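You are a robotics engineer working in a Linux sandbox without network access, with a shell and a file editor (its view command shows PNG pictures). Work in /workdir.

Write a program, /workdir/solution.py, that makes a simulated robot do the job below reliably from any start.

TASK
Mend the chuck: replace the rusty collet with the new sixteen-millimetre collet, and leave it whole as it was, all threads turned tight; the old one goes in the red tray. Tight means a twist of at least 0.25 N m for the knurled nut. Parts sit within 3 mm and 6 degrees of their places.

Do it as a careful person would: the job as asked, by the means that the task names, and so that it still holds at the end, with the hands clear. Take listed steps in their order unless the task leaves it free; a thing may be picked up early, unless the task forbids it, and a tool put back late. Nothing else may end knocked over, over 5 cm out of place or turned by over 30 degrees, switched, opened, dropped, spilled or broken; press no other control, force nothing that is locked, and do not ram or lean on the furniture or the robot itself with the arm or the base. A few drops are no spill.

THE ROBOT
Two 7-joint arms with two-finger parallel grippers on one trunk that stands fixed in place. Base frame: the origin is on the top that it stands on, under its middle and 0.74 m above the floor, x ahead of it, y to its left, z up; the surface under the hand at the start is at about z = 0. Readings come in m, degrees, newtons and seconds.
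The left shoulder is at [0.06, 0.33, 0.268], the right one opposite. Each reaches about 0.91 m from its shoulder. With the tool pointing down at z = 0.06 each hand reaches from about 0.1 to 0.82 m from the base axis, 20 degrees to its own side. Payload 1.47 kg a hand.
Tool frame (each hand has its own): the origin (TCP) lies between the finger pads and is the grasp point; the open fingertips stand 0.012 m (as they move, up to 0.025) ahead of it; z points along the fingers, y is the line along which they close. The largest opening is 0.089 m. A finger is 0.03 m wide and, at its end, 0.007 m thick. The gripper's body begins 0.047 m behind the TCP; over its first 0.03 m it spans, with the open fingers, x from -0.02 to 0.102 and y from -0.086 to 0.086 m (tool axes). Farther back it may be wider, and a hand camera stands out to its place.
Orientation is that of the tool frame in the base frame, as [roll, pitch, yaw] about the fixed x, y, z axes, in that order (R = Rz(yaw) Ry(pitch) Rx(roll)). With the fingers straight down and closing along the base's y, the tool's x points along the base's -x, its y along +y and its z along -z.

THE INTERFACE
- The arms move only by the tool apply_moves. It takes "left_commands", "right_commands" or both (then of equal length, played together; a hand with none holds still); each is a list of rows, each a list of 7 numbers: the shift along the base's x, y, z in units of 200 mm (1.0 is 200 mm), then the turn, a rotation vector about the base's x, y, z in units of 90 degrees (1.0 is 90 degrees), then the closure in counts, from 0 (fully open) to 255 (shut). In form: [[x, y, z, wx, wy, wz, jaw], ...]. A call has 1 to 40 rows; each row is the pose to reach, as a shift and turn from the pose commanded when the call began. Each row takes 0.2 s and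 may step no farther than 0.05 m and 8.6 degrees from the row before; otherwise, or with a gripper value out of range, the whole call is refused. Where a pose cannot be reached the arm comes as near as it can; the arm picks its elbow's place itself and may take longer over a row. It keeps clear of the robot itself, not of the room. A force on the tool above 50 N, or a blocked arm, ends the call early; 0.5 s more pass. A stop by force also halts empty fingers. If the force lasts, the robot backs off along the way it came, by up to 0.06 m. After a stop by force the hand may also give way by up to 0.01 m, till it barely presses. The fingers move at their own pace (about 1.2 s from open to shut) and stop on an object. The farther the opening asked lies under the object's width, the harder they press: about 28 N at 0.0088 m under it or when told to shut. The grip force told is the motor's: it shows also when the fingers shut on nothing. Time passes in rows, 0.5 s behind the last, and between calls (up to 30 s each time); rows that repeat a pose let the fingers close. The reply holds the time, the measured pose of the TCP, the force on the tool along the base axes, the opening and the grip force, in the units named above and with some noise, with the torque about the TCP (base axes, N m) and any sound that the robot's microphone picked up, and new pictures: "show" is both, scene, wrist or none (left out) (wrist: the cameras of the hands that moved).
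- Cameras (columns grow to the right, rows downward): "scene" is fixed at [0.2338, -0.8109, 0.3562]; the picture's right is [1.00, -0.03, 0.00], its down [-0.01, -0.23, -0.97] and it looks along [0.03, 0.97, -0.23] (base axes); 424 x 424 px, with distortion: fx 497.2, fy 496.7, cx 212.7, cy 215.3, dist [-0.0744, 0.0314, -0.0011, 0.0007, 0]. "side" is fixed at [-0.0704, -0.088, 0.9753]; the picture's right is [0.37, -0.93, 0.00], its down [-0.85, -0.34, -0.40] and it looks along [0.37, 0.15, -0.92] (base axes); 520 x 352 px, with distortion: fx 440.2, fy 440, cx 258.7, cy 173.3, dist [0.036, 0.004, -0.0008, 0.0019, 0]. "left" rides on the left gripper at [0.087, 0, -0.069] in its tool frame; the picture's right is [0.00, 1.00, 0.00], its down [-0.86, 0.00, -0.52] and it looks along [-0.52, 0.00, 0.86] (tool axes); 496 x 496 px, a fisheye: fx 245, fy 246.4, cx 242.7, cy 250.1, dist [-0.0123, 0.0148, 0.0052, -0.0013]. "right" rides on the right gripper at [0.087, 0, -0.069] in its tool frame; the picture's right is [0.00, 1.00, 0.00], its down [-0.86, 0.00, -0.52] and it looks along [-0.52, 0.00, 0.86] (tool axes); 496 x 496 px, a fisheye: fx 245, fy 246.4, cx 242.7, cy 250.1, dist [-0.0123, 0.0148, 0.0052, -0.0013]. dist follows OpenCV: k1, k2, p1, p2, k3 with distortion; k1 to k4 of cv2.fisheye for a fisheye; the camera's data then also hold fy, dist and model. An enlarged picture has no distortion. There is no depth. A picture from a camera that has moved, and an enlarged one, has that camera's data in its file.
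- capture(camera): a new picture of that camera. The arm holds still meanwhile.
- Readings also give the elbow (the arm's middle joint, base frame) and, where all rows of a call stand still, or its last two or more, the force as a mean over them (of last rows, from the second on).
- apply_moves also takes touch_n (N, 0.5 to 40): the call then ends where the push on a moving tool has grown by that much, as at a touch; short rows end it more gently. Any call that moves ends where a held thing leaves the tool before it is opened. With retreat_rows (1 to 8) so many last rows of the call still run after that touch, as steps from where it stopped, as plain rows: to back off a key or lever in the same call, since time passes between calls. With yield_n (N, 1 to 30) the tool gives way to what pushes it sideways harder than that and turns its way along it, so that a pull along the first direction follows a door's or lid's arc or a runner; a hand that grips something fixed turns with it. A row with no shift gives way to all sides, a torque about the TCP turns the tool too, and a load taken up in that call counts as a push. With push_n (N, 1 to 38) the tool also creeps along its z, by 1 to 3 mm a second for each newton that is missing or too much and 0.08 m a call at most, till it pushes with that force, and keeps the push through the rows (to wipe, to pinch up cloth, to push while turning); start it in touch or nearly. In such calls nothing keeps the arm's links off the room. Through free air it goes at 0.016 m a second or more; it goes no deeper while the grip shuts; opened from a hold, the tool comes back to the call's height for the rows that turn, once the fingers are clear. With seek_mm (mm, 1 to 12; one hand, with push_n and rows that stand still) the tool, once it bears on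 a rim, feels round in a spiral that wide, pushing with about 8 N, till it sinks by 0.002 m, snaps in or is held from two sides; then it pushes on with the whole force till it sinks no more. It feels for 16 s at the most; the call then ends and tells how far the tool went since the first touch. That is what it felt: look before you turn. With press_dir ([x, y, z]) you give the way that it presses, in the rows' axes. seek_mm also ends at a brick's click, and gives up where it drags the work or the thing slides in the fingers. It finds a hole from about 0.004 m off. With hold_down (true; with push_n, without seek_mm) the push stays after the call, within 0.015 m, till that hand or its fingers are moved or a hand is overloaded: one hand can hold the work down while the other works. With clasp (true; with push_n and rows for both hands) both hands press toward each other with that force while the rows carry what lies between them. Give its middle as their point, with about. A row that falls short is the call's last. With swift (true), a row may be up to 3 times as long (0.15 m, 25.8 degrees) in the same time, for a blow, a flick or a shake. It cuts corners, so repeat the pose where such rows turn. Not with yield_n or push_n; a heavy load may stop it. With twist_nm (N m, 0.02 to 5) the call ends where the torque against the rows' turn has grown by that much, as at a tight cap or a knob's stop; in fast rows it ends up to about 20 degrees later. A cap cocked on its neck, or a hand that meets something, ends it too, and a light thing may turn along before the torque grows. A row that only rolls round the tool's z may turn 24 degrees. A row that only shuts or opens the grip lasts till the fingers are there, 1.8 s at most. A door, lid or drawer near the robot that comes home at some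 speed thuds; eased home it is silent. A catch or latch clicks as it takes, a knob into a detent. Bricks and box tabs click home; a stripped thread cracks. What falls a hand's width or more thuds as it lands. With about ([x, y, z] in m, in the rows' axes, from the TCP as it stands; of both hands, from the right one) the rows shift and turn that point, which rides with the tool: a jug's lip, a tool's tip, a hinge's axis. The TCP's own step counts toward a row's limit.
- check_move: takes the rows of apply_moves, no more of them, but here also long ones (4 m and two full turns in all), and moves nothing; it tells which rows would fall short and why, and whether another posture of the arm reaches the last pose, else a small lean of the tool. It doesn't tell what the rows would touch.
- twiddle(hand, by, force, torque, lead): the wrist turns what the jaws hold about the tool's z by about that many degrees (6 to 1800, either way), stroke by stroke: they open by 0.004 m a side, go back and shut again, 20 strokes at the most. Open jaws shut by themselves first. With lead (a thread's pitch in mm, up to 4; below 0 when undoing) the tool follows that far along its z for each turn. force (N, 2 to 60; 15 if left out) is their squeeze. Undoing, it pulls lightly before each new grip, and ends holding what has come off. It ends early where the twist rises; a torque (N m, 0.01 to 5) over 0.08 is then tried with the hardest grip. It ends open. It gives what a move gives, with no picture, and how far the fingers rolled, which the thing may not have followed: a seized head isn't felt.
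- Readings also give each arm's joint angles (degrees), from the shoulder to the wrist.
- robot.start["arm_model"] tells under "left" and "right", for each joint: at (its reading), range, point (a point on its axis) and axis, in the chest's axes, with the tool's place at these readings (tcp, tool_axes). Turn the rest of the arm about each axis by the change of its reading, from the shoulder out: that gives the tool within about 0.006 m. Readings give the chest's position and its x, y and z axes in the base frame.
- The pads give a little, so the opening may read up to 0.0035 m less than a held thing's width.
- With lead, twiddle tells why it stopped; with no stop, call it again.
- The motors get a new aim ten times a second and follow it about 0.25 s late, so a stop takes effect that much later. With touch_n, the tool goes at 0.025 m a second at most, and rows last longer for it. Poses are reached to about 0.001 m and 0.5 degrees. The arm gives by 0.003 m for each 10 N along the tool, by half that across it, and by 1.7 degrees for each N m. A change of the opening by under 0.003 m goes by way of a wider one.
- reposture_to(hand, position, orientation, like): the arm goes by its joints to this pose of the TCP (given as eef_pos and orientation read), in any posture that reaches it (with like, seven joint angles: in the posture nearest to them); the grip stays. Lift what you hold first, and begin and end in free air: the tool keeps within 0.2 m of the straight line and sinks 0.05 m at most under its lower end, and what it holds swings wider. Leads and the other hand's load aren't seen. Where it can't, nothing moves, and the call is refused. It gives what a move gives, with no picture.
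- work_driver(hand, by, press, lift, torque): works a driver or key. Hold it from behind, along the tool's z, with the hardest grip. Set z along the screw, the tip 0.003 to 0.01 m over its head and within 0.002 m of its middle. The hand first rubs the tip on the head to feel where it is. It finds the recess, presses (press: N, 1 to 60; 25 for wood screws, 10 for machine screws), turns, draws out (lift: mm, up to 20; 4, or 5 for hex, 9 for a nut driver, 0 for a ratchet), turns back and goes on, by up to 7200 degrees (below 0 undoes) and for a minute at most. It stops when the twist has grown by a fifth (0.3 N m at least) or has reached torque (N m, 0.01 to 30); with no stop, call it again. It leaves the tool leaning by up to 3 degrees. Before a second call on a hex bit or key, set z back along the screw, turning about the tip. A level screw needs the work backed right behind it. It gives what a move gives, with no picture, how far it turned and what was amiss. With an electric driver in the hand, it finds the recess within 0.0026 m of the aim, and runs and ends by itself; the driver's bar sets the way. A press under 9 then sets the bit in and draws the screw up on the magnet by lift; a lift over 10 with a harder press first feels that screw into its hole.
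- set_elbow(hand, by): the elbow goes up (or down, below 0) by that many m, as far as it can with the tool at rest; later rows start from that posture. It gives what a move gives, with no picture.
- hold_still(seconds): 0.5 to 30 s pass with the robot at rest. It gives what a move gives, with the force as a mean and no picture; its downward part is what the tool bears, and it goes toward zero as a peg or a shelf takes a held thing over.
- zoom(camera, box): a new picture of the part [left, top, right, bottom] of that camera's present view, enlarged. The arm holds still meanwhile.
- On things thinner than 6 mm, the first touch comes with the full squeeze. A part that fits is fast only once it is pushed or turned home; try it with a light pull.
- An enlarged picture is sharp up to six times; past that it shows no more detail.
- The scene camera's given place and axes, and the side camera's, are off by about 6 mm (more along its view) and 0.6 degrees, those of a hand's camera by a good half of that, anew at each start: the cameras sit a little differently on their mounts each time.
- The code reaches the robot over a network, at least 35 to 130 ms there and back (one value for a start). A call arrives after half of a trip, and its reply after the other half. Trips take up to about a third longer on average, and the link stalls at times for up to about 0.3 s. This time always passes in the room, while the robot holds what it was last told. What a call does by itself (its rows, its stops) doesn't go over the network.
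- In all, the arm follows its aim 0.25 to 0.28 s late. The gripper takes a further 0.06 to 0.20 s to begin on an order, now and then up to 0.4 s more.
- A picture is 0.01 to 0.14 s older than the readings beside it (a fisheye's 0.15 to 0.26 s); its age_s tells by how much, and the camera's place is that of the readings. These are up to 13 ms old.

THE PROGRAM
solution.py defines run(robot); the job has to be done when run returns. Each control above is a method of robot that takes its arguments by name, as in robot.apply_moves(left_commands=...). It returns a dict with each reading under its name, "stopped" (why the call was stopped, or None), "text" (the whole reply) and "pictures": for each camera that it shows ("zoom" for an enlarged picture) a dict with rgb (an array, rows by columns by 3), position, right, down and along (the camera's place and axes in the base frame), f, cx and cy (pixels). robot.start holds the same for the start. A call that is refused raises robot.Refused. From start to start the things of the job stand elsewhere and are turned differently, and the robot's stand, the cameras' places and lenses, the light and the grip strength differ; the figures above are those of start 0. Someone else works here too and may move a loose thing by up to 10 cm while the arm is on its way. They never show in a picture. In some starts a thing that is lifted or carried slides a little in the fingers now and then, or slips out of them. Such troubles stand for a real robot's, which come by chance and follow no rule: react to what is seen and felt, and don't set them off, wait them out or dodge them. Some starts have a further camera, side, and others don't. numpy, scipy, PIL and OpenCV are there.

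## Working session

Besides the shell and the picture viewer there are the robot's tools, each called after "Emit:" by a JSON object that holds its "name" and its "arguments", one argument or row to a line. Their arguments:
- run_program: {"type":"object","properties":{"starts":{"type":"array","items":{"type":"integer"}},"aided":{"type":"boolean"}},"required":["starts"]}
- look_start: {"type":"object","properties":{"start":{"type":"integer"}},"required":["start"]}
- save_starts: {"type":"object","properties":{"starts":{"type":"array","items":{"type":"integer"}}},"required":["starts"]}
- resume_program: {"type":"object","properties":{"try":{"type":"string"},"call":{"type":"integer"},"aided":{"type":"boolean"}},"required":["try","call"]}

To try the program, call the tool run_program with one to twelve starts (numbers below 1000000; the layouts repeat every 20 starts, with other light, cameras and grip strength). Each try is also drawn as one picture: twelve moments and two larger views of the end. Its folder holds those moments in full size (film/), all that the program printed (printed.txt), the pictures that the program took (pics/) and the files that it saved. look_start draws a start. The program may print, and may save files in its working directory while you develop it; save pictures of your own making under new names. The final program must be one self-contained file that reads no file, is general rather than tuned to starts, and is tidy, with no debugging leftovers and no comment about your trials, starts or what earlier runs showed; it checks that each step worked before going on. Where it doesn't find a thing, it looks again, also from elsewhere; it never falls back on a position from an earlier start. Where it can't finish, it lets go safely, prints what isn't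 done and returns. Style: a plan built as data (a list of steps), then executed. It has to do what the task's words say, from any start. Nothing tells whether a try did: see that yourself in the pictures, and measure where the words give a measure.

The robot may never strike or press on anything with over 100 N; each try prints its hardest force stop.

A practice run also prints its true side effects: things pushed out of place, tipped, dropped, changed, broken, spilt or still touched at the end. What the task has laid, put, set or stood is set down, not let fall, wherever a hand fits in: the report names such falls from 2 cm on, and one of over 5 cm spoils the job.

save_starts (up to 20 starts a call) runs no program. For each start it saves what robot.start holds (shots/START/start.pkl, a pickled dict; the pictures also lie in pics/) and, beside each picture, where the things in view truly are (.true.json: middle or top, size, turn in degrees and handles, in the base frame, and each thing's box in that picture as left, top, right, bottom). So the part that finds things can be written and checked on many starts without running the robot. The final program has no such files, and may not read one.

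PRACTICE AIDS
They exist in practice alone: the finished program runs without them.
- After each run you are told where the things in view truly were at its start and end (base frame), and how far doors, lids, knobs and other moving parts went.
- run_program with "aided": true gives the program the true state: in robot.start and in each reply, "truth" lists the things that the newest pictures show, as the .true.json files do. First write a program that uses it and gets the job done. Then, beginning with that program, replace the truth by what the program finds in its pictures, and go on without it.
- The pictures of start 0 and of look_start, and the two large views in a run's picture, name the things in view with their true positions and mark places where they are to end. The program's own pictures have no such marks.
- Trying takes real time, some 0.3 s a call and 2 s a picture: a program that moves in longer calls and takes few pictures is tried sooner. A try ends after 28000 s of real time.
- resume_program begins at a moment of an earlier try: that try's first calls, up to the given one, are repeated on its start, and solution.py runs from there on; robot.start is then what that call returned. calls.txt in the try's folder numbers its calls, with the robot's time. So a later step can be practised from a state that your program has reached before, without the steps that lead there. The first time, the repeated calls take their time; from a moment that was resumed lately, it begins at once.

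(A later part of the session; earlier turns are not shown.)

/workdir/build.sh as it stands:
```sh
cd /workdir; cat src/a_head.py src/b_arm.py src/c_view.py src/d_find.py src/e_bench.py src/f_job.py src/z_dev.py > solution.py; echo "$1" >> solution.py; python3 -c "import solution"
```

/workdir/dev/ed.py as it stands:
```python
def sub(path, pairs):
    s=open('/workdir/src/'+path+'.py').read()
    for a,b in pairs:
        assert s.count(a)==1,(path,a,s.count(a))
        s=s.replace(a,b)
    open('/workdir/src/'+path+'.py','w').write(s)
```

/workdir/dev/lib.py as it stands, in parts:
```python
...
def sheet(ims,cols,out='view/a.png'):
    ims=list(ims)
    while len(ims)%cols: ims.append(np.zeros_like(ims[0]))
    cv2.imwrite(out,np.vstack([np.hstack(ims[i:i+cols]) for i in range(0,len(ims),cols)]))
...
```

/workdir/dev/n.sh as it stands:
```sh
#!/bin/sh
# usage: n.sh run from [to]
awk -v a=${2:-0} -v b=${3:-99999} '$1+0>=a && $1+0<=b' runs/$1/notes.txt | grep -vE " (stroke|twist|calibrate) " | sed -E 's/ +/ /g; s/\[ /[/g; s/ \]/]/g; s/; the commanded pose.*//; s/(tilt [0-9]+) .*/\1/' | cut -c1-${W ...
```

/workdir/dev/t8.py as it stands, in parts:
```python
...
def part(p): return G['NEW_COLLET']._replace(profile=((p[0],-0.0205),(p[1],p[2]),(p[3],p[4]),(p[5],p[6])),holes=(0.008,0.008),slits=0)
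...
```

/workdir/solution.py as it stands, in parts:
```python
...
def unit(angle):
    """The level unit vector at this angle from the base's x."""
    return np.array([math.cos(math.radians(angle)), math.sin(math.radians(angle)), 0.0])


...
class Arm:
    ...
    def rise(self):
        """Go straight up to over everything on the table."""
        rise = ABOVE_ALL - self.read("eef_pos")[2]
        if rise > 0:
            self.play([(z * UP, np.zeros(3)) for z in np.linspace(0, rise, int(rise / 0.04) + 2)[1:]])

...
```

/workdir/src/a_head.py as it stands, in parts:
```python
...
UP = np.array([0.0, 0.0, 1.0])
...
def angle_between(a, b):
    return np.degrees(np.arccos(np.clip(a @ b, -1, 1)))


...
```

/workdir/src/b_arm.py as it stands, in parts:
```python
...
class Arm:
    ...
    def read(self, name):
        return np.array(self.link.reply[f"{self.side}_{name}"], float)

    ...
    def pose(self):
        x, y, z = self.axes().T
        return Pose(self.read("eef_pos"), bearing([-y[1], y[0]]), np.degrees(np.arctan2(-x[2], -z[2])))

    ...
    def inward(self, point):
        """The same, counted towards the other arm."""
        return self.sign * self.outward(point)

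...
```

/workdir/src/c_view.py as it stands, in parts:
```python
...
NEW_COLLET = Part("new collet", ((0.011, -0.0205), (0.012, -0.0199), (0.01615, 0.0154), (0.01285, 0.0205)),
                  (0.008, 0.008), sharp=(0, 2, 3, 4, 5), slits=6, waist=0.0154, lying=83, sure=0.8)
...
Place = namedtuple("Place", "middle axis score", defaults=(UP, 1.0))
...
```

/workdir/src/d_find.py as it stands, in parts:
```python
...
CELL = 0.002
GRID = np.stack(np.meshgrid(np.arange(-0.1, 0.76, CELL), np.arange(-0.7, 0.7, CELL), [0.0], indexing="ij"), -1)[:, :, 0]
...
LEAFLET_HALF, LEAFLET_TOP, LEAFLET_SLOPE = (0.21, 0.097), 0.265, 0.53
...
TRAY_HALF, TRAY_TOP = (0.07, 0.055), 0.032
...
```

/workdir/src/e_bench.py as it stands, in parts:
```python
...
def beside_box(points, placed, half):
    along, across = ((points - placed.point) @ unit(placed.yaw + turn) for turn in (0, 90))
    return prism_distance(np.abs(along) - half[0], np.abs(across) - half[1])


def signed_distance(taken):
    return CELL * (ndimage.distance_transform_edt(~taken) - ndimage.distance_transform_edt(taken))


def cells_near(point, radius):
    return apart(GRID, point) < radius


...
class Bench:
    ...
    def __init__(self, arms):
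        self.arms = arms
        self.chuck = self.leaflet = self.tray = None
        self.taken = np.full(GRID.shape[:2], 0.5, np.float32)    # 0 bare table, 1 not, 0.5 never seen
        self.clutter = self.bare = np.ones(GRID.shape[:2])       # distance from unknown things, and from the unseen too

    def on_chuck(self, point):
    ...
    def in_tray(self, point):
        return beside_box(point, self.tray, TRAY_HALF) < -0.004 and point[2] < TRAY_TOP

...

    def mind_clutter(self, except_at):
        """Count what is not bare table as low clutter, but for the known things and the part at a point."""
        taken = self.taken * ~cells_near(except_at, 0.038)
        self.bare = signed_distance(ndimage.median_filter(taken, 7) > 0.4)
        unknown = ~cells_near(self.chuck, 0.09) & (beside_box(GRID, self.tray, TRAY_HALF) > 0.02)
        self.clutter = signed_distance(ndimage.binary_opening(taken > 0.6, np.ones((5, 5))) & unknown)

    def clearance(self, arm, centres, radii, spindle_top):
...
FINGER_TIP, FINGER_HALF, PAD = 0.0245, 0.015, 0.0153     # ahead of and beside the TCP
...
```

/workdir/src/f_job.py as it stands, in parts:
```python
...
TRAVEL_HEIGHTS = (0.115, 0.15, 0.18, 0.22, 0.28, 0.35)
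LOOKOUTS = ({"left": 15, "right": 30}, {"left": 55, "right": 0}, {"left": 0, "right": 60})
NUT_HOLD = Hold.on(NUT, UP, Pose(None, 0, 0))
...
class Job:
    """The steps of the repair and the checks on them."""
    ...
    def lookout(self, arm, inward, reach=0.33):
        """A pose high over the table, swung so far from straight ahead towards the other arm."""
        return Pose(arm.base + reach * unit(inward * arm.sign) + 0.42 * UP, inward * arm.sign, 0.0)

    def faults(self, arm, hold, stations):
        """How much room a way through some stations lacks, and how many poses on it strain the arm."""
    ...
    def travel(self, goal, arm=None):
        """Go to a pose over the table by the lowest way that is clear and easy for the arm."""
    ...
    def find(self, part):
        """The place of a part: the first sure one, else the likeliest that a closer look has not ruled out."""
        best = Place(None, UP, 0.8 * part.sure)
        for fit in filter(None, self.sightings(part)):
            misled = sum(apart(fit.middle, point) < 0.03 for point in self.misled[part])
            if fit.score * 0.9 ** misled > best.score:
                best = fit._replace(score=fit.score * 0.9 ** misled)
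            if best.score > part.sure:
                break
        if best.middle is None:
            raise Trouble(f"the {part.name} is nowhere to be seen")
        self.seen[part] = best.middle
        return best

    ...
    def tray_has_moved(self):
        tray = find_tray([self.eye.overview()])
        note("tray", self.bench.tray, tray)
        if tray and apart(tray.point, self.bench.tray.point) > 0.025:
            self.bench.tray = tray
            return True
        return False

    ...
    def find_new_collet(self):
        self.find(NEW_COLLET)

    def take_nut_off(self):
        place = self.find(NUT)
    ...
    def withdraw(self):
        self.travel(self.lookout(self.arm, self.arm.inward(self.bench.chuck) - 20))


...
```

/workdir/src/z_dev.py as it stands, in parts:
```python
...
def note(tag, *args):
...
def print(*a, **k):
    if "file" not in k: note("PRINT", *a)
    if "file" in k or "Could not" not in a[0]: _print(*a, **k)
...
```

```bash
cd /workdir; grep -h " way " runs/040_start*/notes.txt | grep -v Could | awk '{print $4, $5, $6}' | sort | uniq -c | sort -k1 -n -r | head -20; sh dev/n.sh 040_start4 262 800 | grep -vE " (way|points|step) " | awk '!/ see / || /s (0\.[6-9]|1\.)/'
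```

```text
    289 0 (0, np.int64(0))
     99 -1 (0, np.int64(0))
      7 1 (0, np.int64(0))
      2 6 (0, np.int64(0))
      2 2 (0, np.int64(0))
      1 4 (0, np.int64(0))
      1 3 (0, np.int64(0))
      1 2 (0, np.int64(2))
      1 1 (0, np.int64(9))
      1 0 (0, np.int64(1))
265.2 r STOP stopped in row 12 (right hand): the held thing left the tool
265.2 r PRINT Could not seat the new collet in the chuck: the right arm was stopped: stopped in row 12 (right hand): the held thing left the tool
270.9 r wrong kind
270.9 r see new collet [0.3212 -0.2369 0.0143] ax [-0.44 -0.89 0.12] s 0.77 err [2.2 0.1 -0.7] tilt 82
270.9 r see new collet [0.4196 -0.2198 0.0205] ax [0. 0. 1.] s 0.79 err [100.6 17.2 5.5] tilt 82
270.9 r wrong kind
270.9 r see new collet [0.4193 -0.2749 0.0205] ax [0. 0. 1.] s 0.77 err [100.3 -37.9 5.5] tilt 82
270.9 r wrong kind
303.9 r see new collet [0.3259 -0.2397 0.0143] ax [-0.45 -0.88 0.12] s 0.80 err [6.9 -2.7 -0.7] tilt 82
303.9 r see new collet [0.4195 -0.2167 0.0205] ax [0. 0. 1.] s 0.73 err [100.5 20.3 5.5] tilt 82
303.9 r wrong kind
303.9 r see new collet [0.4192 -0.2718 0.0205] ax [0. 0. 1.] s 0.82 err [100.2 -34.8 5.5] tilt 82
303.9 r wrong kind
316.9 l see new collet [0.3224 -0.2384 0.0143] ax [-0.44 -0.89 0.12] s 0.85 err [3.4 -1.4 -0.7] tilt 82
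316.9 l move left [0.309 -0.2658 0.0315] h-116 l21 [0.306 -0.1118 0.0715] ax [0. 0. 1.] s 1.00 True
327.9 l see new collet [0.3202 -0.2368 0.0143] ax [-0.42 -0.9 0.12] s 1.14 err [1.2 0.2 -0.7] tilt 82
337.4 l gap 0.031 27.4 [0.1 0. 0.]
346.7 l INJECTED drop new collet [0.3077 -0.1773 0.1302] h-88 l-0
346.7 l PRINT Could not seat the new collet in the chuck: the left arm was stopped: the held thing left the tool.
363.5 r see new collet [0.2347 -0.5158 0.0143] ax [-0.26 -0.96 0.12] s 0.63 err [-1.3 1.2 -0.7] tilt 82
363.5 r see new collet [0.4198 -0.2198 0.0205] ax [0. 0. 1.] s 0.78 err [183.8 297.2 5.5] tilt 82
363.5 r wrong kind
363.5 r see new collet [0.4194 -0.275 0.0205] ax [0. 0. 1.] s 0.70 err [183.4 242. 5.5] tilt 82
363.5 r wrong kind
379.6 l wrong kind
393.5 r see new collet [0.4193 -0.2167 0.0205] ax [0. 0. 1.] s 0.79 err [183.3 300.3 5.5] tilt 82
393.5 r wrong kind
415.9 r see new collet [0.2561 -0.1286 0.0205] ax [0. 0. -1.] s 0.63 err [20.1 388.4 5.5] tilt 82
427.0 l PRINT Could not seat the new collet in the chuck: the new collet is nowhere to be seen.
442.5 r see new collet [0.4198 -0.2198 0.0205] ax [0. 0. 1.] s 0.81 err [183.8 297.2 5.5] tilt 82
442.5 r wrong kind
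442.5 r see new collet [0.4194 -0.2749 0.0205] ax [0. 0. 1.] s 0.68 err [183.4 242.1 5.5] tilt 82
442.5 r wrong kind
458.0 l wrong kind
472.8 r see new collet [0.4191 -0.2168 0.0205] ax [0. 0. 1.] s 0.74 err [183.1 300.2 5.5] tilt 82
472.8 r wrong kind
495.8 r see new collet [0.2563 -0.1287 0.0205] ax [0. 0. -1.] s 0.65 err [20.3 388.3 5.5] tilt 82
506.9 l move left [0.2424 -0.1307 0.0391] h-172 l35 [0.36 0.1 0.0143] ax [0.7 0.7 0.12] s 1.00 False
531.1 l PRINT Could not seat the new collet in the chuck: the new collet is no longer where it was.
548.0 r wrong kind
552.3 r wrong kind
552.3 r see new collet [0.2347 -0.5162 0.0143] ax [-0.26 -0.96 0.12] s 0.64 err [-1.3 0.8 -0.7] tilt 82
552.3 r see new collet [0.4197 -0.2201 0.0205] ax [0. 0. 1.] s 0.77 err [183.7 296.9 5.5] tilt 82
552.3 r wrong kind
569.3 l see new collet [0.1919 0.1304 0.0143] ax [0.88 -0.45 0.12] s 0.90 err [-44.1 647.4 -0.7] tilt 82
569.3 l wrong kind
581.8 r see new collet [0.4191 -0.2168 0.0205] ax [0. 0. 1.] s 0.86 err [183.1 300.2 5.5] tilt 82
581.8 r wrong kind
591.7 l see new collet [0.2589 -0.1177 0.0205] ax [0. 0. -1.] s 0.62 err [22.9 399.3 5.5] tilt 82
603.3 r see new collet [0.2554 -0.1011 0.0305] ax [0. 0. -1.] s 0.70 err [19.4 415.9 15.5] tilt 82
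603.3 r see new collet [0.2575 -0.1045 0.0305] ax [0. 0. -1.] s 0.86 err [21.5 412.5 15.5] tilt 82
603.3 r wrong kind
613.9 l move right [0.2307 -0.531 0.0315] h-105 l0 [0.36 0.1 0.0143] ax [0.7 0.7 0.12] s 1.00 False
630.3 r see new collet [0.2367 -0.5165 0.0143] ax [-0.19 -0.97 0.12] s 1.09 err [0.7 0.5 -0.7] tilt 82
639.3 r gap 0.0314 28.2 [0.4 -0.6 0.6]
646.7 r STOP stopped in row 20 (right hand): the held thing left the tool
646.7 r TEXT ['heard: thud, thud']
646.7 r PRINT Could not seat the new collet in the chuck: the right arm was stopped: stopped in row 20 (right hand): the held thing left the tool
655.3 r see new collet [0.4453 -0.372 0.0205] ax [0. 0. -1.] s 0.88 err [2.3 -2. -0.5] tilt 180
655.3 r move right [0.4354 -0.3799 0.0293] h-141 l35 [0.36 0.08 0.0143] ax [0.7 0.7 0.12] s 1.00 False
671.6 r see new collet [0.4419 -0.3718 0.0205] ax [0. 0. -1.] s 1.17 err [-1.1 -1.8 -0.5] tilt 180
688.6 r see new collet [0.4452 -0.3716 0.0205] ax [0. 0. -1.] s 0.88 err [2.2 -1.6 -0.5] tilt 180
688.6 r move right [0.4427 -0.3554 0.0253] h-81 l-63 [0.36 0.08 0.0143] ax [-0.7 -0.7 0.12] s 1.00 False
702.8 r see new collet [0.4431 -0.3701 0.0205] ax [0. 0. -1.] s 0.99 err [0.1 -0.1 -0.5] tilt 180
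720.2 r see new collet [0.445 -0.3715 0.0205] ax [0. 0. -1.] s 0.87 err [2. -1.5 -0.5] tilt 180
720.2 r move right [0.437 -0.3616 0.0293] h129 l35 [0.36 0.08 0.0143] ax [0.7 0.7 0.12] s 1.00 False
734.8 r see new collet [0.4419 -0.3696 0.0205] ax [0. 0. -1.] s 0.75 err [-1.1 0.4 -0.5] tilt 180
734.8 r see new collet [0.4424 -0.3699 0.0205] ax [0. 0. -1.] s 0.68 err [-0.6 0.1 -0.5] tilt 180
734.8 r PRINT Could not seat the new collet in the chuck: the new collet is no longer where it was.
747.8 r see new collet [0.445 -0.3717 0.0205] ax [0. 0. -1.] s 0.87 err [2. -1.7 -0.5] tilt 180
747.8 r see new collet [0.4199 -0.2197 0.0205] ax [0. 0. 1.] s 0.83 err [-23.1 150.3 -0.5] tilt 180
747.8 r wrong kind
747.8 r see new collet [0.4195 -0.275 0.0205] ax [0. 0. 1.] s 0.74 err [-23.5 95. -0.5] tilt 180
747.8 r wrong kind
761.0 l wrong kind
772.7 r see new collet [0.4449 -0.3718 0.0205] ax [0. 0. -1.] s 1.08 err [1.9 -1.8 -0.5] tilt 180
772.7 r move right [0.4449 -0.3718 0.0257] h-21 l0 [0.36 0.08 0.0205] ax [-0. -0. -1.] s 1.00 False
785.0 r see new collet [0.4432 -0.3708 0.0205] ax [0. 0. -1.] s 1.08 err [0.2 -0.8 -0.5] tilt 180
798.1 r see new collet [0.4449 -0.3713 0.0205] ax [0. 0. -1.] s 0.87 err [1.9 -1.3 -0.5] tilt 180
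798.1 r see new collet [0.4199 -0.2195 0.0205] ax [0. 0. 1.] s 0.81 err [-23.1 150.5 -0.5] tilt 180
798.1 r wrong kind
798.1 r see new collet [0.4197 -0.2746 0.0205] ax [0. 0. 1.] s 0.78 err [-23.3 95.4 -0.5] tilt 180
798.1 r wrong kind
```

View /workdir/runs/040_start4/film.png

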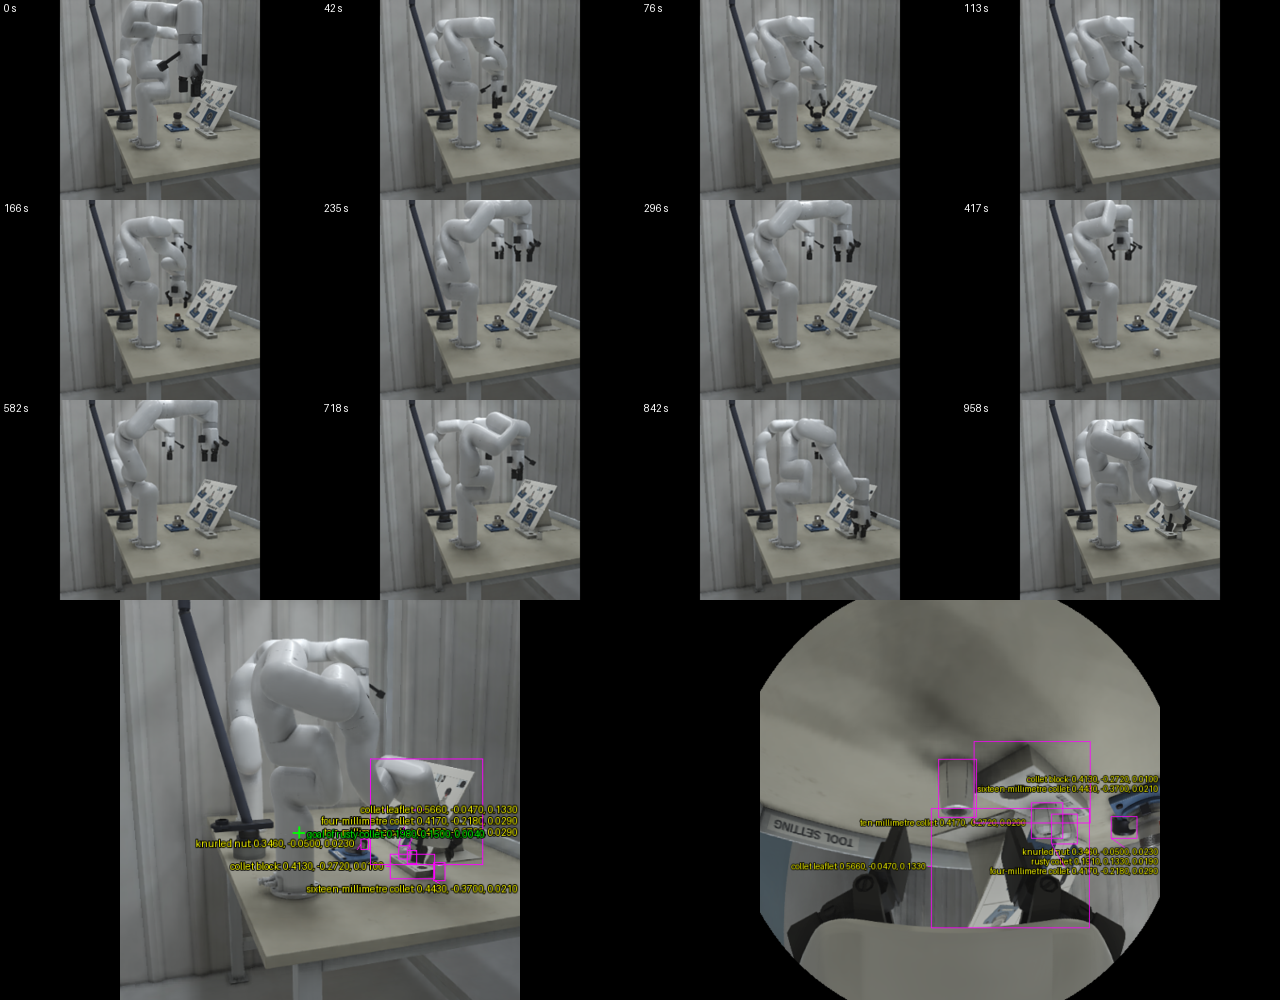

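```bash
cd /workdir; sh dev/n.sh 040_start2 285 312 | grep -vE " (way|points|step) " | head -12; echo;  sh dev/n.sh 040_start6 210 242 | grep -vE " (way|points|step) " | head; sed -n 1,40p dev/lib.py; ls runs/040_start4/pics | head -8
```

```text
289.3 r see new collet [0.3049 -0.1093 0.0715] ax [-0.01 0.01 1.] s 1.20 err [0.9 0.7 -0.5] tilt 0
294.6 r see nut [0.1998 0.02 0.0135] ax [0. 0. 1.] s 0.70 err [-0.2 0. -0.5] tilt 0
294.6 r move right [0.1998 0.02 0.0258] h68 l0 [0.3057 -0.1099 0.087] ax [0. 0. 1.] s 1.00 True
301.3 r see nut [0.2077 0.0341 0.025] ax [-0.85 0.53 0.] s 0.25 err [56.7 -35.9 11.] tilt 0
301.3 r see nut [0.1846 0.0475 0.025] ax [-0.62 0.79 0.] s 0.24 err [33.6 -22.5 11.] tilt 0
301.3 r PRINT Could not put the nut on its thread: the nut is no longer where it was.
308.2 r see nut [0.2066 0.0292 0.025] ax [-0.59 -0.81 0.] s 0.09 err [55.6 -40.8 11.] tilt 0
308.2 r see nut [0.15 0.0694 0.0135] ax [0. 0. 1.] s 0.68 err [-1. -0.6 -0.5] tilt 0
308.2 r move right [0.15 0.0694 0.0258] h77 l0 [0.3057 -0.1099 0.087] ax [0. 0. 1.] s 1.00 True

214.8 r lower [0.0005 0.0002 0.0003] 6.8 [-0.1 -0.2 0.4]
219.1 r see new collet [0.3032 -0.1113 0.0697] ax [0.09 0.03 1.] s 1.16 err [-1.8 -1.3 -2.3] tilt 0
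223.7 r see nut [0.2959 0.0606 0.0135] ax [0. 0. 1.] s 0.71 err [-2.1 0.6 -0.5] tilt 0
223.7 r move right [0.2959 0.0606 0.0258] h59 l0 [0.3054 -0.1102 0.087] ax [0. 0. 1.] s 1.00 True
230.6 r see nut [0.306 0.0604 0.045] ax [0.81 -0.59 0.] s 0.11 err [72. 28.4 31.] tilt 0
230.6 r see nut [0.2861 0.0473 0.045] ax [-0.75 0.66 0.] s 0.13 err [71.1 24.3 31.] tilt 0
230.6 r PRINT Could not put the nut on its thread: the nut is no longer where it was.
238.3 r see nut [0.2698 0.0307 0.025] ax [-0.26 0.97 0.] s 0.05 err [54.8 7.7 11.] tilt 0
238.3 r see nut [0.212 0.0231 0.0135] ax [0. 0. 1.] s 0.72 err [-3. 0.1 -0.5] tilt 0
238.3 r move right [0.212 0.0231 0.0258] h67 l0 [0.3054 -0.1102 0.087] ax [0. 0. 1.] s 1.00 True
import sys,os,json,pickle,glob,numpy as np,cv2
os.chdir('/workdir')
def load(*parts):
    g={}
    exec(compile(''.join(open(f'src/{p}.py').read() for p in parts),'core','exec'),g)
    return g
def pic(path):
    d=json.load(open(path[:-4]+'.json')); d=d.get('camera',d) if isinstance(d.get('camera'),dict) else d
    d={k:(np.array(v) if isinstance(v,list) else v) for k,v in d.items()}
    d['rgb']=cv2.imread(path)[...,::-1].copy(); return d
def draw(G,view,shape,fit,size=480,text='',gamma=0.7):
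    im=(255*(view.picture['rgb'][...,::-1]/255.)**gamma).astype('u1').copy()
    P,_=G['edges_of'](shape,fit.middle,fit.axis,view.position)
    for p in view.project(P): cv2.circle(im,tuple(int(v) for v in np.clip(p*16,-1e5,1e5)),16,(0,255,0),-1,cv2.LINE_AA,4)
    im=cv2.resize(im,(size,size),interpolation=cv2.INTER_AREA)
    cv2.putText(im,text,(3,14),0,0.45,(0,255,255),1)
    return im
def sheet(ims,cols,out='view/a.png'):
    ims=list(ims)
    while len(ims)%cols: ims.append(np.zeros_like(ims[0]))
    cv2.imwrite(out,np.vstack([np.hstack(ims[i:i+cols]) for i in range(0,len(ims),cols)]))
np.set_printoptions(suppress=True,precision=4,linewidth=200)
000_left.json
000_left.png
000_right.json
000_right.png
000_scene.json
000_scene.png
000_side.json
000_side.png
```

```bash
cd /workdir; python3 - <<'E'
import sys; sys.path.insert(0,'dev')
from ed import sub
sub('e_bench',[
('''        self.clutter = self.bare = np.ones(GRID.shape[:2])       # distance from unknown things, and from the unseen too
''','''        self.fixtures = np.zeros_like(self.taken)                # the same for what is no part of the job
        self.clutter = self.bare = np.ones_like(self.taken)      # distance from unknown things; from the unseen too
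'''),
('''    def mind_clutter(self, except_at):
        """Count what is not bare table as low clutter, but for the known things and the part at a point."""
        taken = self.taken * ~cells_near(except_at, 0.038)
        self.bare = signed_distance(ndimage.median_filter(taken, 7) > 0.4)
        unknown = ~cells_near(self.chuck, 0.09) & (beside_box(GRID, self.tray, TRAY_HALF) > 0.02)
        self.clutter = signed_distance(ndimage.binary_opening(taken > 0.6, np.ones((5, 5))) & unknown)
''','''    def taken_but_for(self, point):
        return self.taken * ~cells_near(point, 0.038)

    def mind_clutter(self, except_at):
        """Count what is not bare table as low clutter, but for the known things and the part at a point."""
        taken = self.taken_but_for(except_at)
        self.bare = signed_distance(ndimage.median_filter(taken, 7) > 0.4)
        solid = ndimage.binary_opening(np.maximum(taken, self.fixtures) > 0.6, np.ones((5, 5)))
        known = cells_near(self.chuck, 0.09) | (beside_box(GRID, self.tray, TRAY_HALF) < 0.02)
        self.clutter = signed_distance(solid & ~known)
'''),
])
sub('f_job',[
('''        self.find(NEW_COLLET)

''','''        self.bench.fixtures = self.bench.taken_but_for(self.find(NEW_COLLET).middle)

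'''),
('''LOOKOUTS = ({"left": 15, "right": 30}, {"left": 55, "right": 0}, {"left": 0, "right": 60})''',
'''LOOKOUTS = ({"left": 15, "right": 30}, {"left": 55, "right": 0}, {"left": 0, "right": 60}, {"left": -10, "right": -30})'''),
('''Place(None, UP, 0.8 * part.sure)''','''Place(None, UP, 0.72 * part.sure)'''),
])
E
cat >> src/z_dev.py <<'E'
_find_new = Job.find_new_collet
def _dump(job):
    _find_new(job); b = job.bench; b.mind_clutter(b.chuck)
    im = np.dstack([b.fixtures * 255, b.fixtures * 255, np.where(b.clutter < 0, 255, b.fixtures * 120)]).astype("u1")
    for t in job.link.reply.get("truth") or []:
        p = np.array(t.get("centre") or t.get("top")); i, j = ((p - GRID[0, 0])[:2] / CELL).astype(int); cv2.circle(im, (int(j), int(i)), 2, (0, 200, 0), -1)
    cv2.imwrite("fixtures.png", im[::-1, ::-1])
PLAN = tuple(s._replace(act=_dump) if s.act is _find_new else s for s in PLAN)
E
sh build.sh "PLAN=PLAN[:3]"
```

```text
(no output)
```

Emit:
{"name": "run_program", "arguments": {
  "starts": [4,1,9,13],
  "aided": true
}}

```text
start 4: the program ran to its end; ended at 77 s after 47 calls; force stops 0; side effects: none; picture: runs/041_start4/film.png
truly, at the start (base frame, m): sixteen-millimetre collet middle [0.197, -0.4, 0.021], turned 55.0 degrees; knurled nut middle [0.305, -0.11, 0.083], turned -90.0 degrees; rusty collet middle [0.305, -0.11, 0.072], turned -90.0 degrees; red tray top [0.198, 0.15, 0.004], turned -104.0 degrees; collet leaflet middle [0.566, -0.047, 0.133], turned -91.0 degrees; four-millimetre collet middle [0.417, -0.218, 0.029], turned -90.0 degrees; ten-millimetre collet middle [0.417, -0.272, 0.029], turned -73.0 degrees; scrap tray middle [0.198, 0.15, 0.016], turned -104.0 degrees; collet block middle [0.413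, -0.272, 0.01], turned -90.0 degrees
truly, at the end (base frame, m): sixteen-millimetre collet middle [0.197, -0.4, 0.021], turned 55.0 degrees; knurled nut middle [0.305, -0.11, 0.083], turned -90.0 degrees; rusty collet middle [0.305, -0.11, 0.072], turned -90.0 degrees; red tray top [0.198, 0.15, 0.004], turned -104.0 degrees; ten-millimetre collet middle [0.417, -0.272, 0.029], turned -73.0 degrees; four-millimetre collet middle [0.417, -0.218, 0.029], turned -90.0 degrees; collet block middle [0.413, -0.272, 0.01], turned -90.0 degrees
The chuck is mended.

start 1: the program ran to its end; ended at 56 s after 28 calls; force stops 0; side effects: none; picture: runs/041_start1/film.png
truly, at the start (base frame, m): sixteen-millimetre collet middle [0.202, -0.197, 0.021], turned 70.0 degrees; knurled nut middle [0.305, -0.16, 0.083], turned -90.0 degrees; rusty collet middle [0.305, -0.16, 0.072], turned -90.0 degrees; red tray top [0.357, 0.235, 0.004], turned -121.0 degrees; four-millimetre collet middle [0.223, -0.298, 0.029], turned -106.0 degrees; ten-millimetre collet middle [0.208, -0.35, 0.029], turned -89.0 degrees; scrap tray middle [0.357, 0.235, 0.016], turned -121.0 degrees; collet leaflet middle [0.527, -0.179, 0.133], turned -97.0 degrees; collet block middle [0.204, -0.348, 0.01], turned -106.0 degrees
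truly, at the end (base frame, m): sixteen-millimetre collet middle [0.202, -0.197, 0.021], turned 70.0 degrees; knurled nut middle [0.305, -0.16, 0.083], turned -90.0 degrees; rusty collet middle [0.305, -0.16, 0.072], turned -90.0 degrees; red tray top [0.357, 0.235, 0.004], turned -121.0 degrees; collet leaflet middle [0.527, -0.179, 0.133], turned -97.0 degrees; scrap tray middle [0.357, 0.235, 0.016], turned -121.0 degrees; four-millimetre collet middle [0.223, -0.298, 0.029], turned -106.0 degrees
The chuck is mended.

start 9: the program ran to its end; ended at 52 s after 26 calls; force stops 0; side effects: none; picture: runs/041_start9/film.png
truly, at the start (base frame, m): sixteen-millimetre collet middle [0.242, -0.295, 0.021], turned -84.0 degrees; knurled nut middle [0.255, -0.01, 0.083], turned -90.0 degrees; rusty collet middle [0.255, -0.01, 0.072], turned -90.0 degrees; red tray top [0.356, 0.336, 0.004], turned -58.0 degrees; four-millimetre collet middle [0.371, -0.139, 0.029], turned -116.0 degrees; ten-millimetre collet middle [0.347, -0.187, 0.029], turned -99.0 degrees; collet leaflet middle [0.555, -0.034, 0.133], turned -85.0 degrees; collet block middle [0.344, -0.186, 0.01], turned -116.0 degrees; scrap tray middle [0.356, 0.336, 0.016], turned -58.0 degrees
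truly, at the end (base frame, m): sixteen-millimetre collet middle [0.242, -0.295, 0.021], turned -84.0 degrees; knurled nut middle [0.255, -0.01, 0.083], turned -90.0 degrees; rusty collet middle [0.255, -0.01, 0.072], turned -90.0 degrees; red tray top [0.356, 0.336, 0.004], turned -58.0 degrees; ten-millimetre collet middle [0.347, -0.187, 0.029], turned -99.0 degrees; four-millimetre collet middle [0.371, -0.139, 0.029], turned -116.0 degrees; collet block middle [0.344, -0.186, 0.01], turned -116.0 degrees; collet leaflet middle [0.555, -0.034, 0.133], turned -85.0 degrees; scrap tray middle [0.356, 0.336, 0.016], turned -58.0 degrees
The chuck is mended.

start 13: the program ran to its end; ended at 58 s after 29 calls; force stops 0; side effects: none; picture: runs/041_start13/film.png
truly, at the start (base frame, m): sixteen-millimetre collet middle [0.172, -0.171, 0.021], turned 168.0 degrees; knurled nut middle [0.305, -0.16, 0.083], turned -90.0 degrees; rusty collet middle [0.305, -0.16, 0.072], turned -90.0 degrees; red tray top [0.195, 0.098, 0.004], turned -113.0 degrees; collet leaflet middle [0.565, -0.079, 0.133], turned -110.0 degrees; ten-millimetre collet middle [0.322, -0.376, 0.029], turned -57.0 degrees; four-millimetre collet middle [0.307, -0.324, 0.029], turned -74.0 degrees; collet block middle [0.318, -0.377, 0.01], turned -74.0 degrees; scrap tray middle [0.195, 0.098, 0.016], turned -113.0 degrees
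truly, at the end (base frame, m): sixteen-millimetre collet middle [0.172, -0.171, 0.021], turned 168.0 degrees; knurled nut middle [0.305, -0.16, 0.083], turned -90.0 degrees; rusty collet middle [0.305, -0.16, 0.072], turned -90.0 degrees; red tray top [0.195, 0.098, 0.004], turned -113.0 degrees; collet leaflet middle [0.565, -0.079, 0.133], turned -110.0 degrees; four-millimetre collet middle [0.307, -0.324, 0.029], turned -74.0 degrees; ten-millimetre collet middle [0.322, -0.376, 0.029], turned -57.0 degrees
The chuck is mended.
```

```bash
cd /workdir; python3 - <<'E'
import sys; sys.path.insert(0,'dev')
from lib import *
sheet([cv2.imread(f) for f in sorted(glob.glob('runs/041_start*/fixtures.png'))],2)
E
```

```text
(no output)
```

View /workdir/view/a.png

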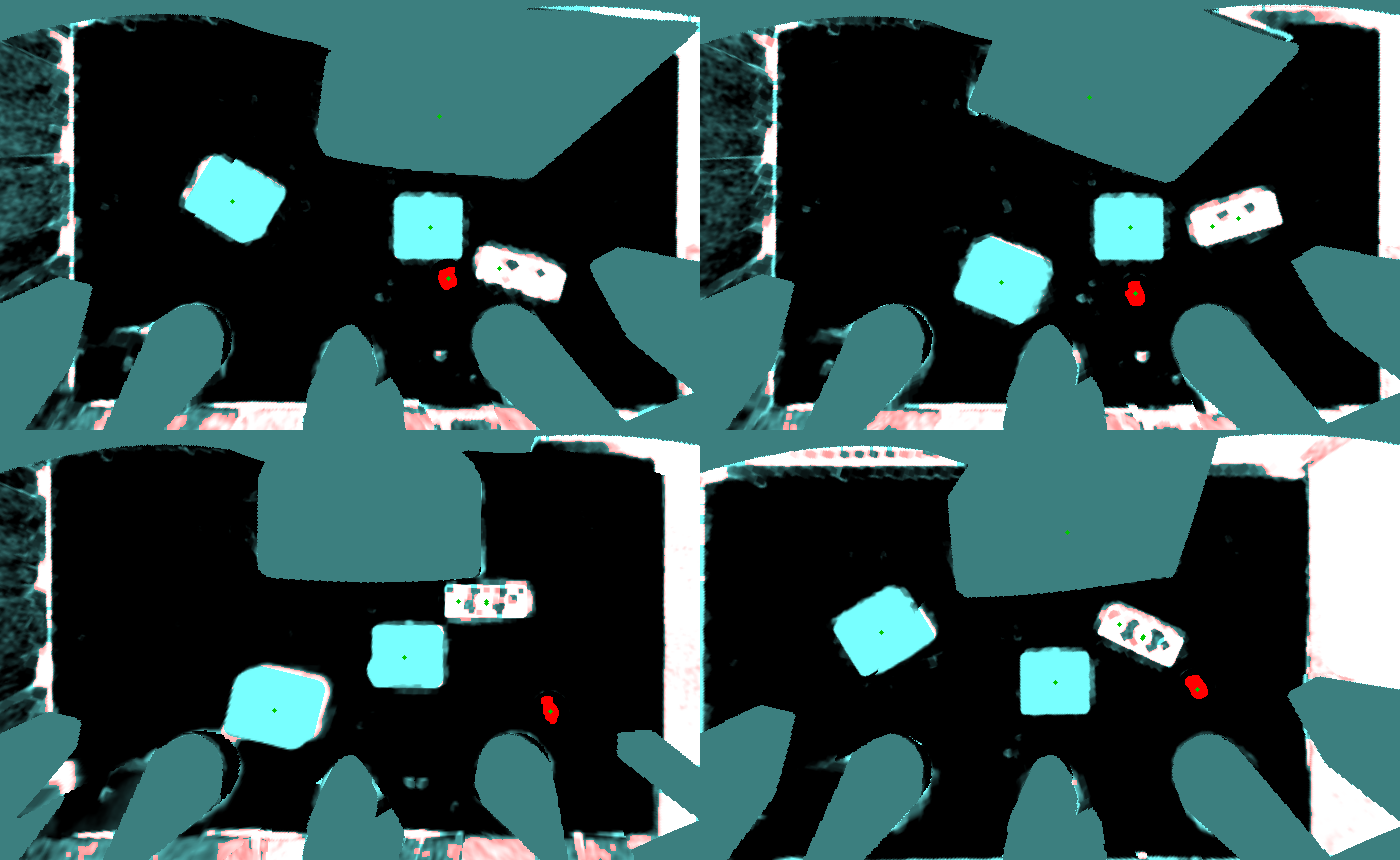

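```bash
cd /workdir; for r in 038_start1 038_start17 040_start5 040_start7 040_start8; do echo $r; grep -E " (stroke|twist|gap|TEXT) " runs/$r/notes.txt | tail -22 | awk '$3=="twist"{printf "%s ", $4; next} $3=="gap"{printf "\n  regrip(%s N) ", $5; next} {printf "[%s %s] ", $3, $4}'; echo; done
```

```text
038_start1

  regrip(28.3 N) 
  regrip(27.6 N) 
  regrip(27.9 N) [stroke 270.3007] 
  regrip(27.6 N) [stroke 270.399] 
  regrip(27.5 N) [stroke 270.2993] 
  regrip(27.8 N) [stroke 270.2995] 
  regrip(26.7 N) [stroke 3.1] 0.22 0.24 0.39 0.39 0.32 0.32 0.11 0.0 0.05 0.48 
038_start17

  regrip(27.0 N) 
  regrip(27.1 N) 
  regrip(27.3 N) [stroke 270.3005] 
  regrip(27.1 N) [stroke 270.0] 
  regrip(27.8 N) [stroke 270.1] 
  regrip(27.3 N) [stroke 270.101] 
  regrip(27.4 N) [stroke 9.0] 0.14 0.32 0.36 0.31 0.23 0.13 0.0 0.13 0.44 0.55 
040_start5

  regrip(27.6 N) 
  regrip(27.4 N) 
  regrip(27.4 N) 
  regrip(27.4 N) 
  regrip(27.6 N) [stroke 269.8009] 
  regrip(28.2 N) [stroke 269.8] 
  regrip(26.7 N) [stroke 270.2998] 
  regrip(27.7 N) [stroke 269.7998] 
  regrip(27.3 N) [stroke 6.3] 0.11 0.25 0.36 0.28 0.08 0.14 0.37 0.49 
040_start7

  regrip(27.4 N) [stroke [-2.8] 
  regrip(27.7 N) 
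  regrip(28.1 N) 
  regrip(27.7 N) 
  regrip(27.5 N) 
  regrip(27.6 N) 
  regrip(28.3 N) 
  regrip(27.6 N) [stroke 270.2002] 
  regrip(28.1 N) [stroke 270.4028] 
  regrip(27.2 N) [stroke 270.2991] 
  regrip(27.4 N) [stroke 270.0993] 
  regrip(27.5 N) [stroke 7.2] 0.3 0.33 0.4 0.34 
040_start8

  regrip(24.9 N) 
  regrip(24.7 N) 
  regrip(24.5 N) [stroke 269.9986] 
  regrip(24.3 N) [stroke 269.6995] 
  regrip(24.5 N) [stroke 270.0002] 
  regrip(24.1 N) [stroke 270.0003] 
  regrip(24.8 N) [stroke 6.9002] 0.1 0.3 0.31 0.38 0.24 0.17 0.09 0.05 0.41 0.47 
```

```bash
cd /workdir; python3 - <<'E'
import sys; sys.path.insert(0,'dev')
from ed import sub
sub('a_head',[
('''Lengths are in metres and angles in degrees, in the robot's base frame.
''','''The job is the list of steps in PLAN, at the end of this file. Each step is carried out, checked and, if need
be, done again. Things are found in the pictures of the hands' cameras: roughly by colour on a plan of the
table, then exactly by fitting their known outlines to enlarged pictures. A part that has slipped or been
moved is searched for and picked up however it lies.

Lengths are in metres and angles in degrees, in the robot's base frame.
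'''),
])
sub('d_find',[
('''GRID = np.stack(np.meshgrid(np.arange(-0.1, 0.76, CELL), np.arange(-0.7, 0.7, CELL), [0.0], indexing="ij"), -1)[:, :, 0]

''','''GRID = np.moveaxis(np.mgrid[-0.1:0.76:CELL, -0.7:0.7:CELL, 0:1][..., 0], 0, -1)      # a point for each cell of a plan
'''),
('''        self.open = ((np.hypot(columns - picture["cx"], rows - picture["cy"]) < 255) & (rows < 350)).astype(np.float32)
''','''        self.open = np.float32((np.hypot(columns - picture["cx"], rows - picture["cy"]) < 255) & (rows < 350))
'''),
])
sub('e_bench',[
('''        return self.taken * ~cells_near(point, 0.038)
''','''        return ndimage.median_filter(self.taken * ~cells_near(point, 0.038), 7)
'''),
('''        self.bare = signed_distance(ndimage.median_filter(taken, 7) > 0.4)
        solid = ndimage.binary_opening(np.maximum(taken, self.fixtures) > 0.6, np.ones((5, 5)))
        known = cells_near(self.chuck, 0.09) | (beside_box(GRID, self.tray, TRAY_HALF) < 0.02)
        self.clutter = signed_distance(solid & ~known)
''','''        known = cells_near(self.chuck, 0.09) | (beside_box(GRID, self.tray, TRAY_HALF) < 0.025)
        self.bare = signed_distance(taken > 0.4)
        self.clutter = signed_distance((np.maximum(taken, self.fixtures) > 0.6) & ~known)
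'''),
])
sub('f_job',[
('''            if angle_between(slant, self.hold.slant) < 6 and not (self.bench.in_tray(goal.middle) and self.tray_has_moved()):
                askew = np.cross(self.hold.slant, stance.hold.slant)[1]
                return self.hold.pose(stance.pose._replace(lean=stance.pose.lean - np.degrees(askew)), goal.middle), goal
''','''            swung = angle_between(slant, self.hold.slant) > 6
            if not swung and not (self.bench.in_tray(goal.middle) and self.tray_has_moved()):
                lean = stance.pose.lean - np.degrees(np.cross(self.hold.slant, stance.hold.slant)[1])
                return self.hold.pose(stance.pose._replace(lean=lean), goal.middle), goal
'''),
('''LOOKOUTS = ({"left": 15, "right": 30}, {"left": 55, "right": 0}, {"left": 0, "right": 60}, {"left": -10, "right": -30})''',
'''LOOKOUTS = (                                 # how far each arm swings towards the other for an overview
    {"left": 15, "right": 30}, {"left": 55, "right": 0}, {"left": 0, "right": 60}, {"left": -10, "right": -30})'''),
('''        note("way", ways.index(stations) if False else [i for i, w in enumerate(ways) if w is stations][0] - len(ways) % 2, self.faults(arm, hold, stations))
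''',''),
('''PLAN = (
''','''PLAN = [
'''),
('''Job.withdraw, None, 2),
)''','''Job.withdraw, None, 2),
]'''),
('''    def withdraw(self):
        self.travel(self.lookout(self.arm, self.arm.inward(self.bench.chuck) - 20))
''','''    def withdraw(self):
        self.travel(self.lookout(self.arm, self.arm.inward(self.bench.chuck) - 20))

    def hands_are_clear(self):
        return all(arm.pose().point[2] > LEAFLET_TOP + FINGER_TIP for arm in self.arms)
'''),
('''Job.withdraw, None, 2),''','''Job.withdraw, Job.hands_are_clear, 2),'''),
])
E
sed -i 's/^PLAN = tuple(s._replace/PLAN = list(s._replace/' src/z_dev.py
cat > final.sh <<'E'
cd /workdir; cat src/a_head.py src/b_arm.py src/c_view.py src/d_find.py src/e_bench.py src/f_job.py | grep -vE '^\s*note\(' > solution.py; python3 -c "import solution"
E
sh final.sh; awk 'length>120{print FILENAME": "FNR": "length}' solution.py; python3 -m pyflakes solution.py 2>&1 | head; python3 - <<'E'
import re,collections
s=open('/workdir/solution.py').read()
w=collections.Counter(re.findall(r'[A-Za-z_][A-Za-z_0-9]*',s))
print([n for n in set(re.findall(r'def (\w+)',s))|set(re.findall(r'\b[A-Z][A-Z_]{2,}\b',s)) if w[n]<2])
import sys; sys.path.insert(0,'/workdir'); import solution as S, numpy as np
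G=np.stack(np.meshgrid(np.arange(-0.1, 0.76, S.CELL), np.arange(-0.7, 0.7, S.CELL), [0.0], indexing="ij"), -1)[:, :, 0]
print(G.shape,S.GRID.shape,np.abs(G-S.GRID).max() if G.shape==S.GRID.shape else None, S.GRID.flags['C_CONTIGUOUS'])
E
tail -45 solution.py
```

```text
python3.13: No module named pyflakes
['MORPH_BLACKHAT', 'BORDER_CONSTANT', 'box_corners', 'MORPH_CLOSE', 'run', 'MORPH_ELLIPSE']
(430, 700, 3) (430, 700, 3) 1.1102230246251565e-15 False
    def hands_are_clear(self):
        return all(arm.pose().point[2] > LEAFLET_TOP + FINGER_TIP for arm in self.arms)


Step = namedtuple("Step", "what act check attempts")

PLAN = [
    Step("find the chuck and the tray", Job.survey, None, 2),
    Step("measure the chuck with both hands' cameras", Job.calibrate, None, 3),
    Step("find the new collet", Job.find_new_collet, None, 2),
    Step("unscrew the nut and set it aside", Job.take_nut_off, Job.chuck_is_open, 4),
    Step("put the rusty collet in the red tray", Job.scrap_old_collet, Job.old_collet_in_tray, 12),
    Step("seat the new collet in the chuck", Job.seat_new_collet, Job.new_collet_seated, 12),
    Step("put the nut on its thread", Job.put_nut_on, Job.nut_is_on, 12),
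    Step("turn the nut tight", Job.screw_nut_tight, Job.nut_is_home, 3),
    Step("take the hands clear", Job.withdraw, Job.hands_are_clear, 2),
]


def carry_out(job, step):
    """Do a step until its check holds; tells whether it did."""
    for _ in range(step.attempts):
        try:
            step.act(job)
            if step.check is None or step.check(job):
                return True
            print(f"Could not {step.what}: it does not look right.")
        except Trouble as trouble:
            print(f"Could not {step.what}: {trouble}.")
            try:
                job.let_go()
            except Trouble as worse:
                print(f"Could not let go: {worse}.")
        if job.link.knocks > 2 or job.link.reply["time"] > PATIENCE:
            break
    return False


def run(robot):
    job = Job(robot)
    for number, step in enumerate(PLAN):
        if not carry_out(job, step):
            print("Not done: " + "; ".join(step.what for step in PLAN[number:]) + ".")
            return
    print("The chuck is mended.")
```

```bash
cd /workdir; python3 - <<'E'
import sys; sys.path.insert(0,'dev')
from ed import sub
sub('d_find',[
('''GRID = np.moveaxis(np.mgrid[-0.1:0.76:CELL, -0.7:0.7:CELL, 0:1][..., 0], 0, -1)      # a point for each cell of a plan
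''','''GRID = np.dstack(np.mgrid[-0.1:0.76:CELL, -0.7:0.7:CELL, 0:1])       # a point for each cell of a plan
'''),
('''def box_corners(placed, half, heights):
    return np.array([placed.point + a * half[0] * unit(placed.yaw) + b * half[1] * unit(placed.yaw + 90) + z * UP
                     for a in (-1, 1) for b in (-1, 1) for z in heights])


''',''),
])
sub('f_job',[
('''            print("Not done: "''','''            job.arm.rise()
            print("Not done: "'''),
('PATIENCE = 1500 ','PATIENCE = 2000 '),
])
E
sh build.sh "PATIENCE=1000; INJECT=0.5; SEED=8; LIMIT=1"; python3 -c "
import solution as S; print(S.GRID.shape, S.GRID.flags['C_CONTIGUOUS'], S.GRID[0,0], S.GRID[-1,-1])"
```

```text
(430, 700, 3) True [-0.1 -0.7  0. ] [0.758 0.698 0.   ]
```

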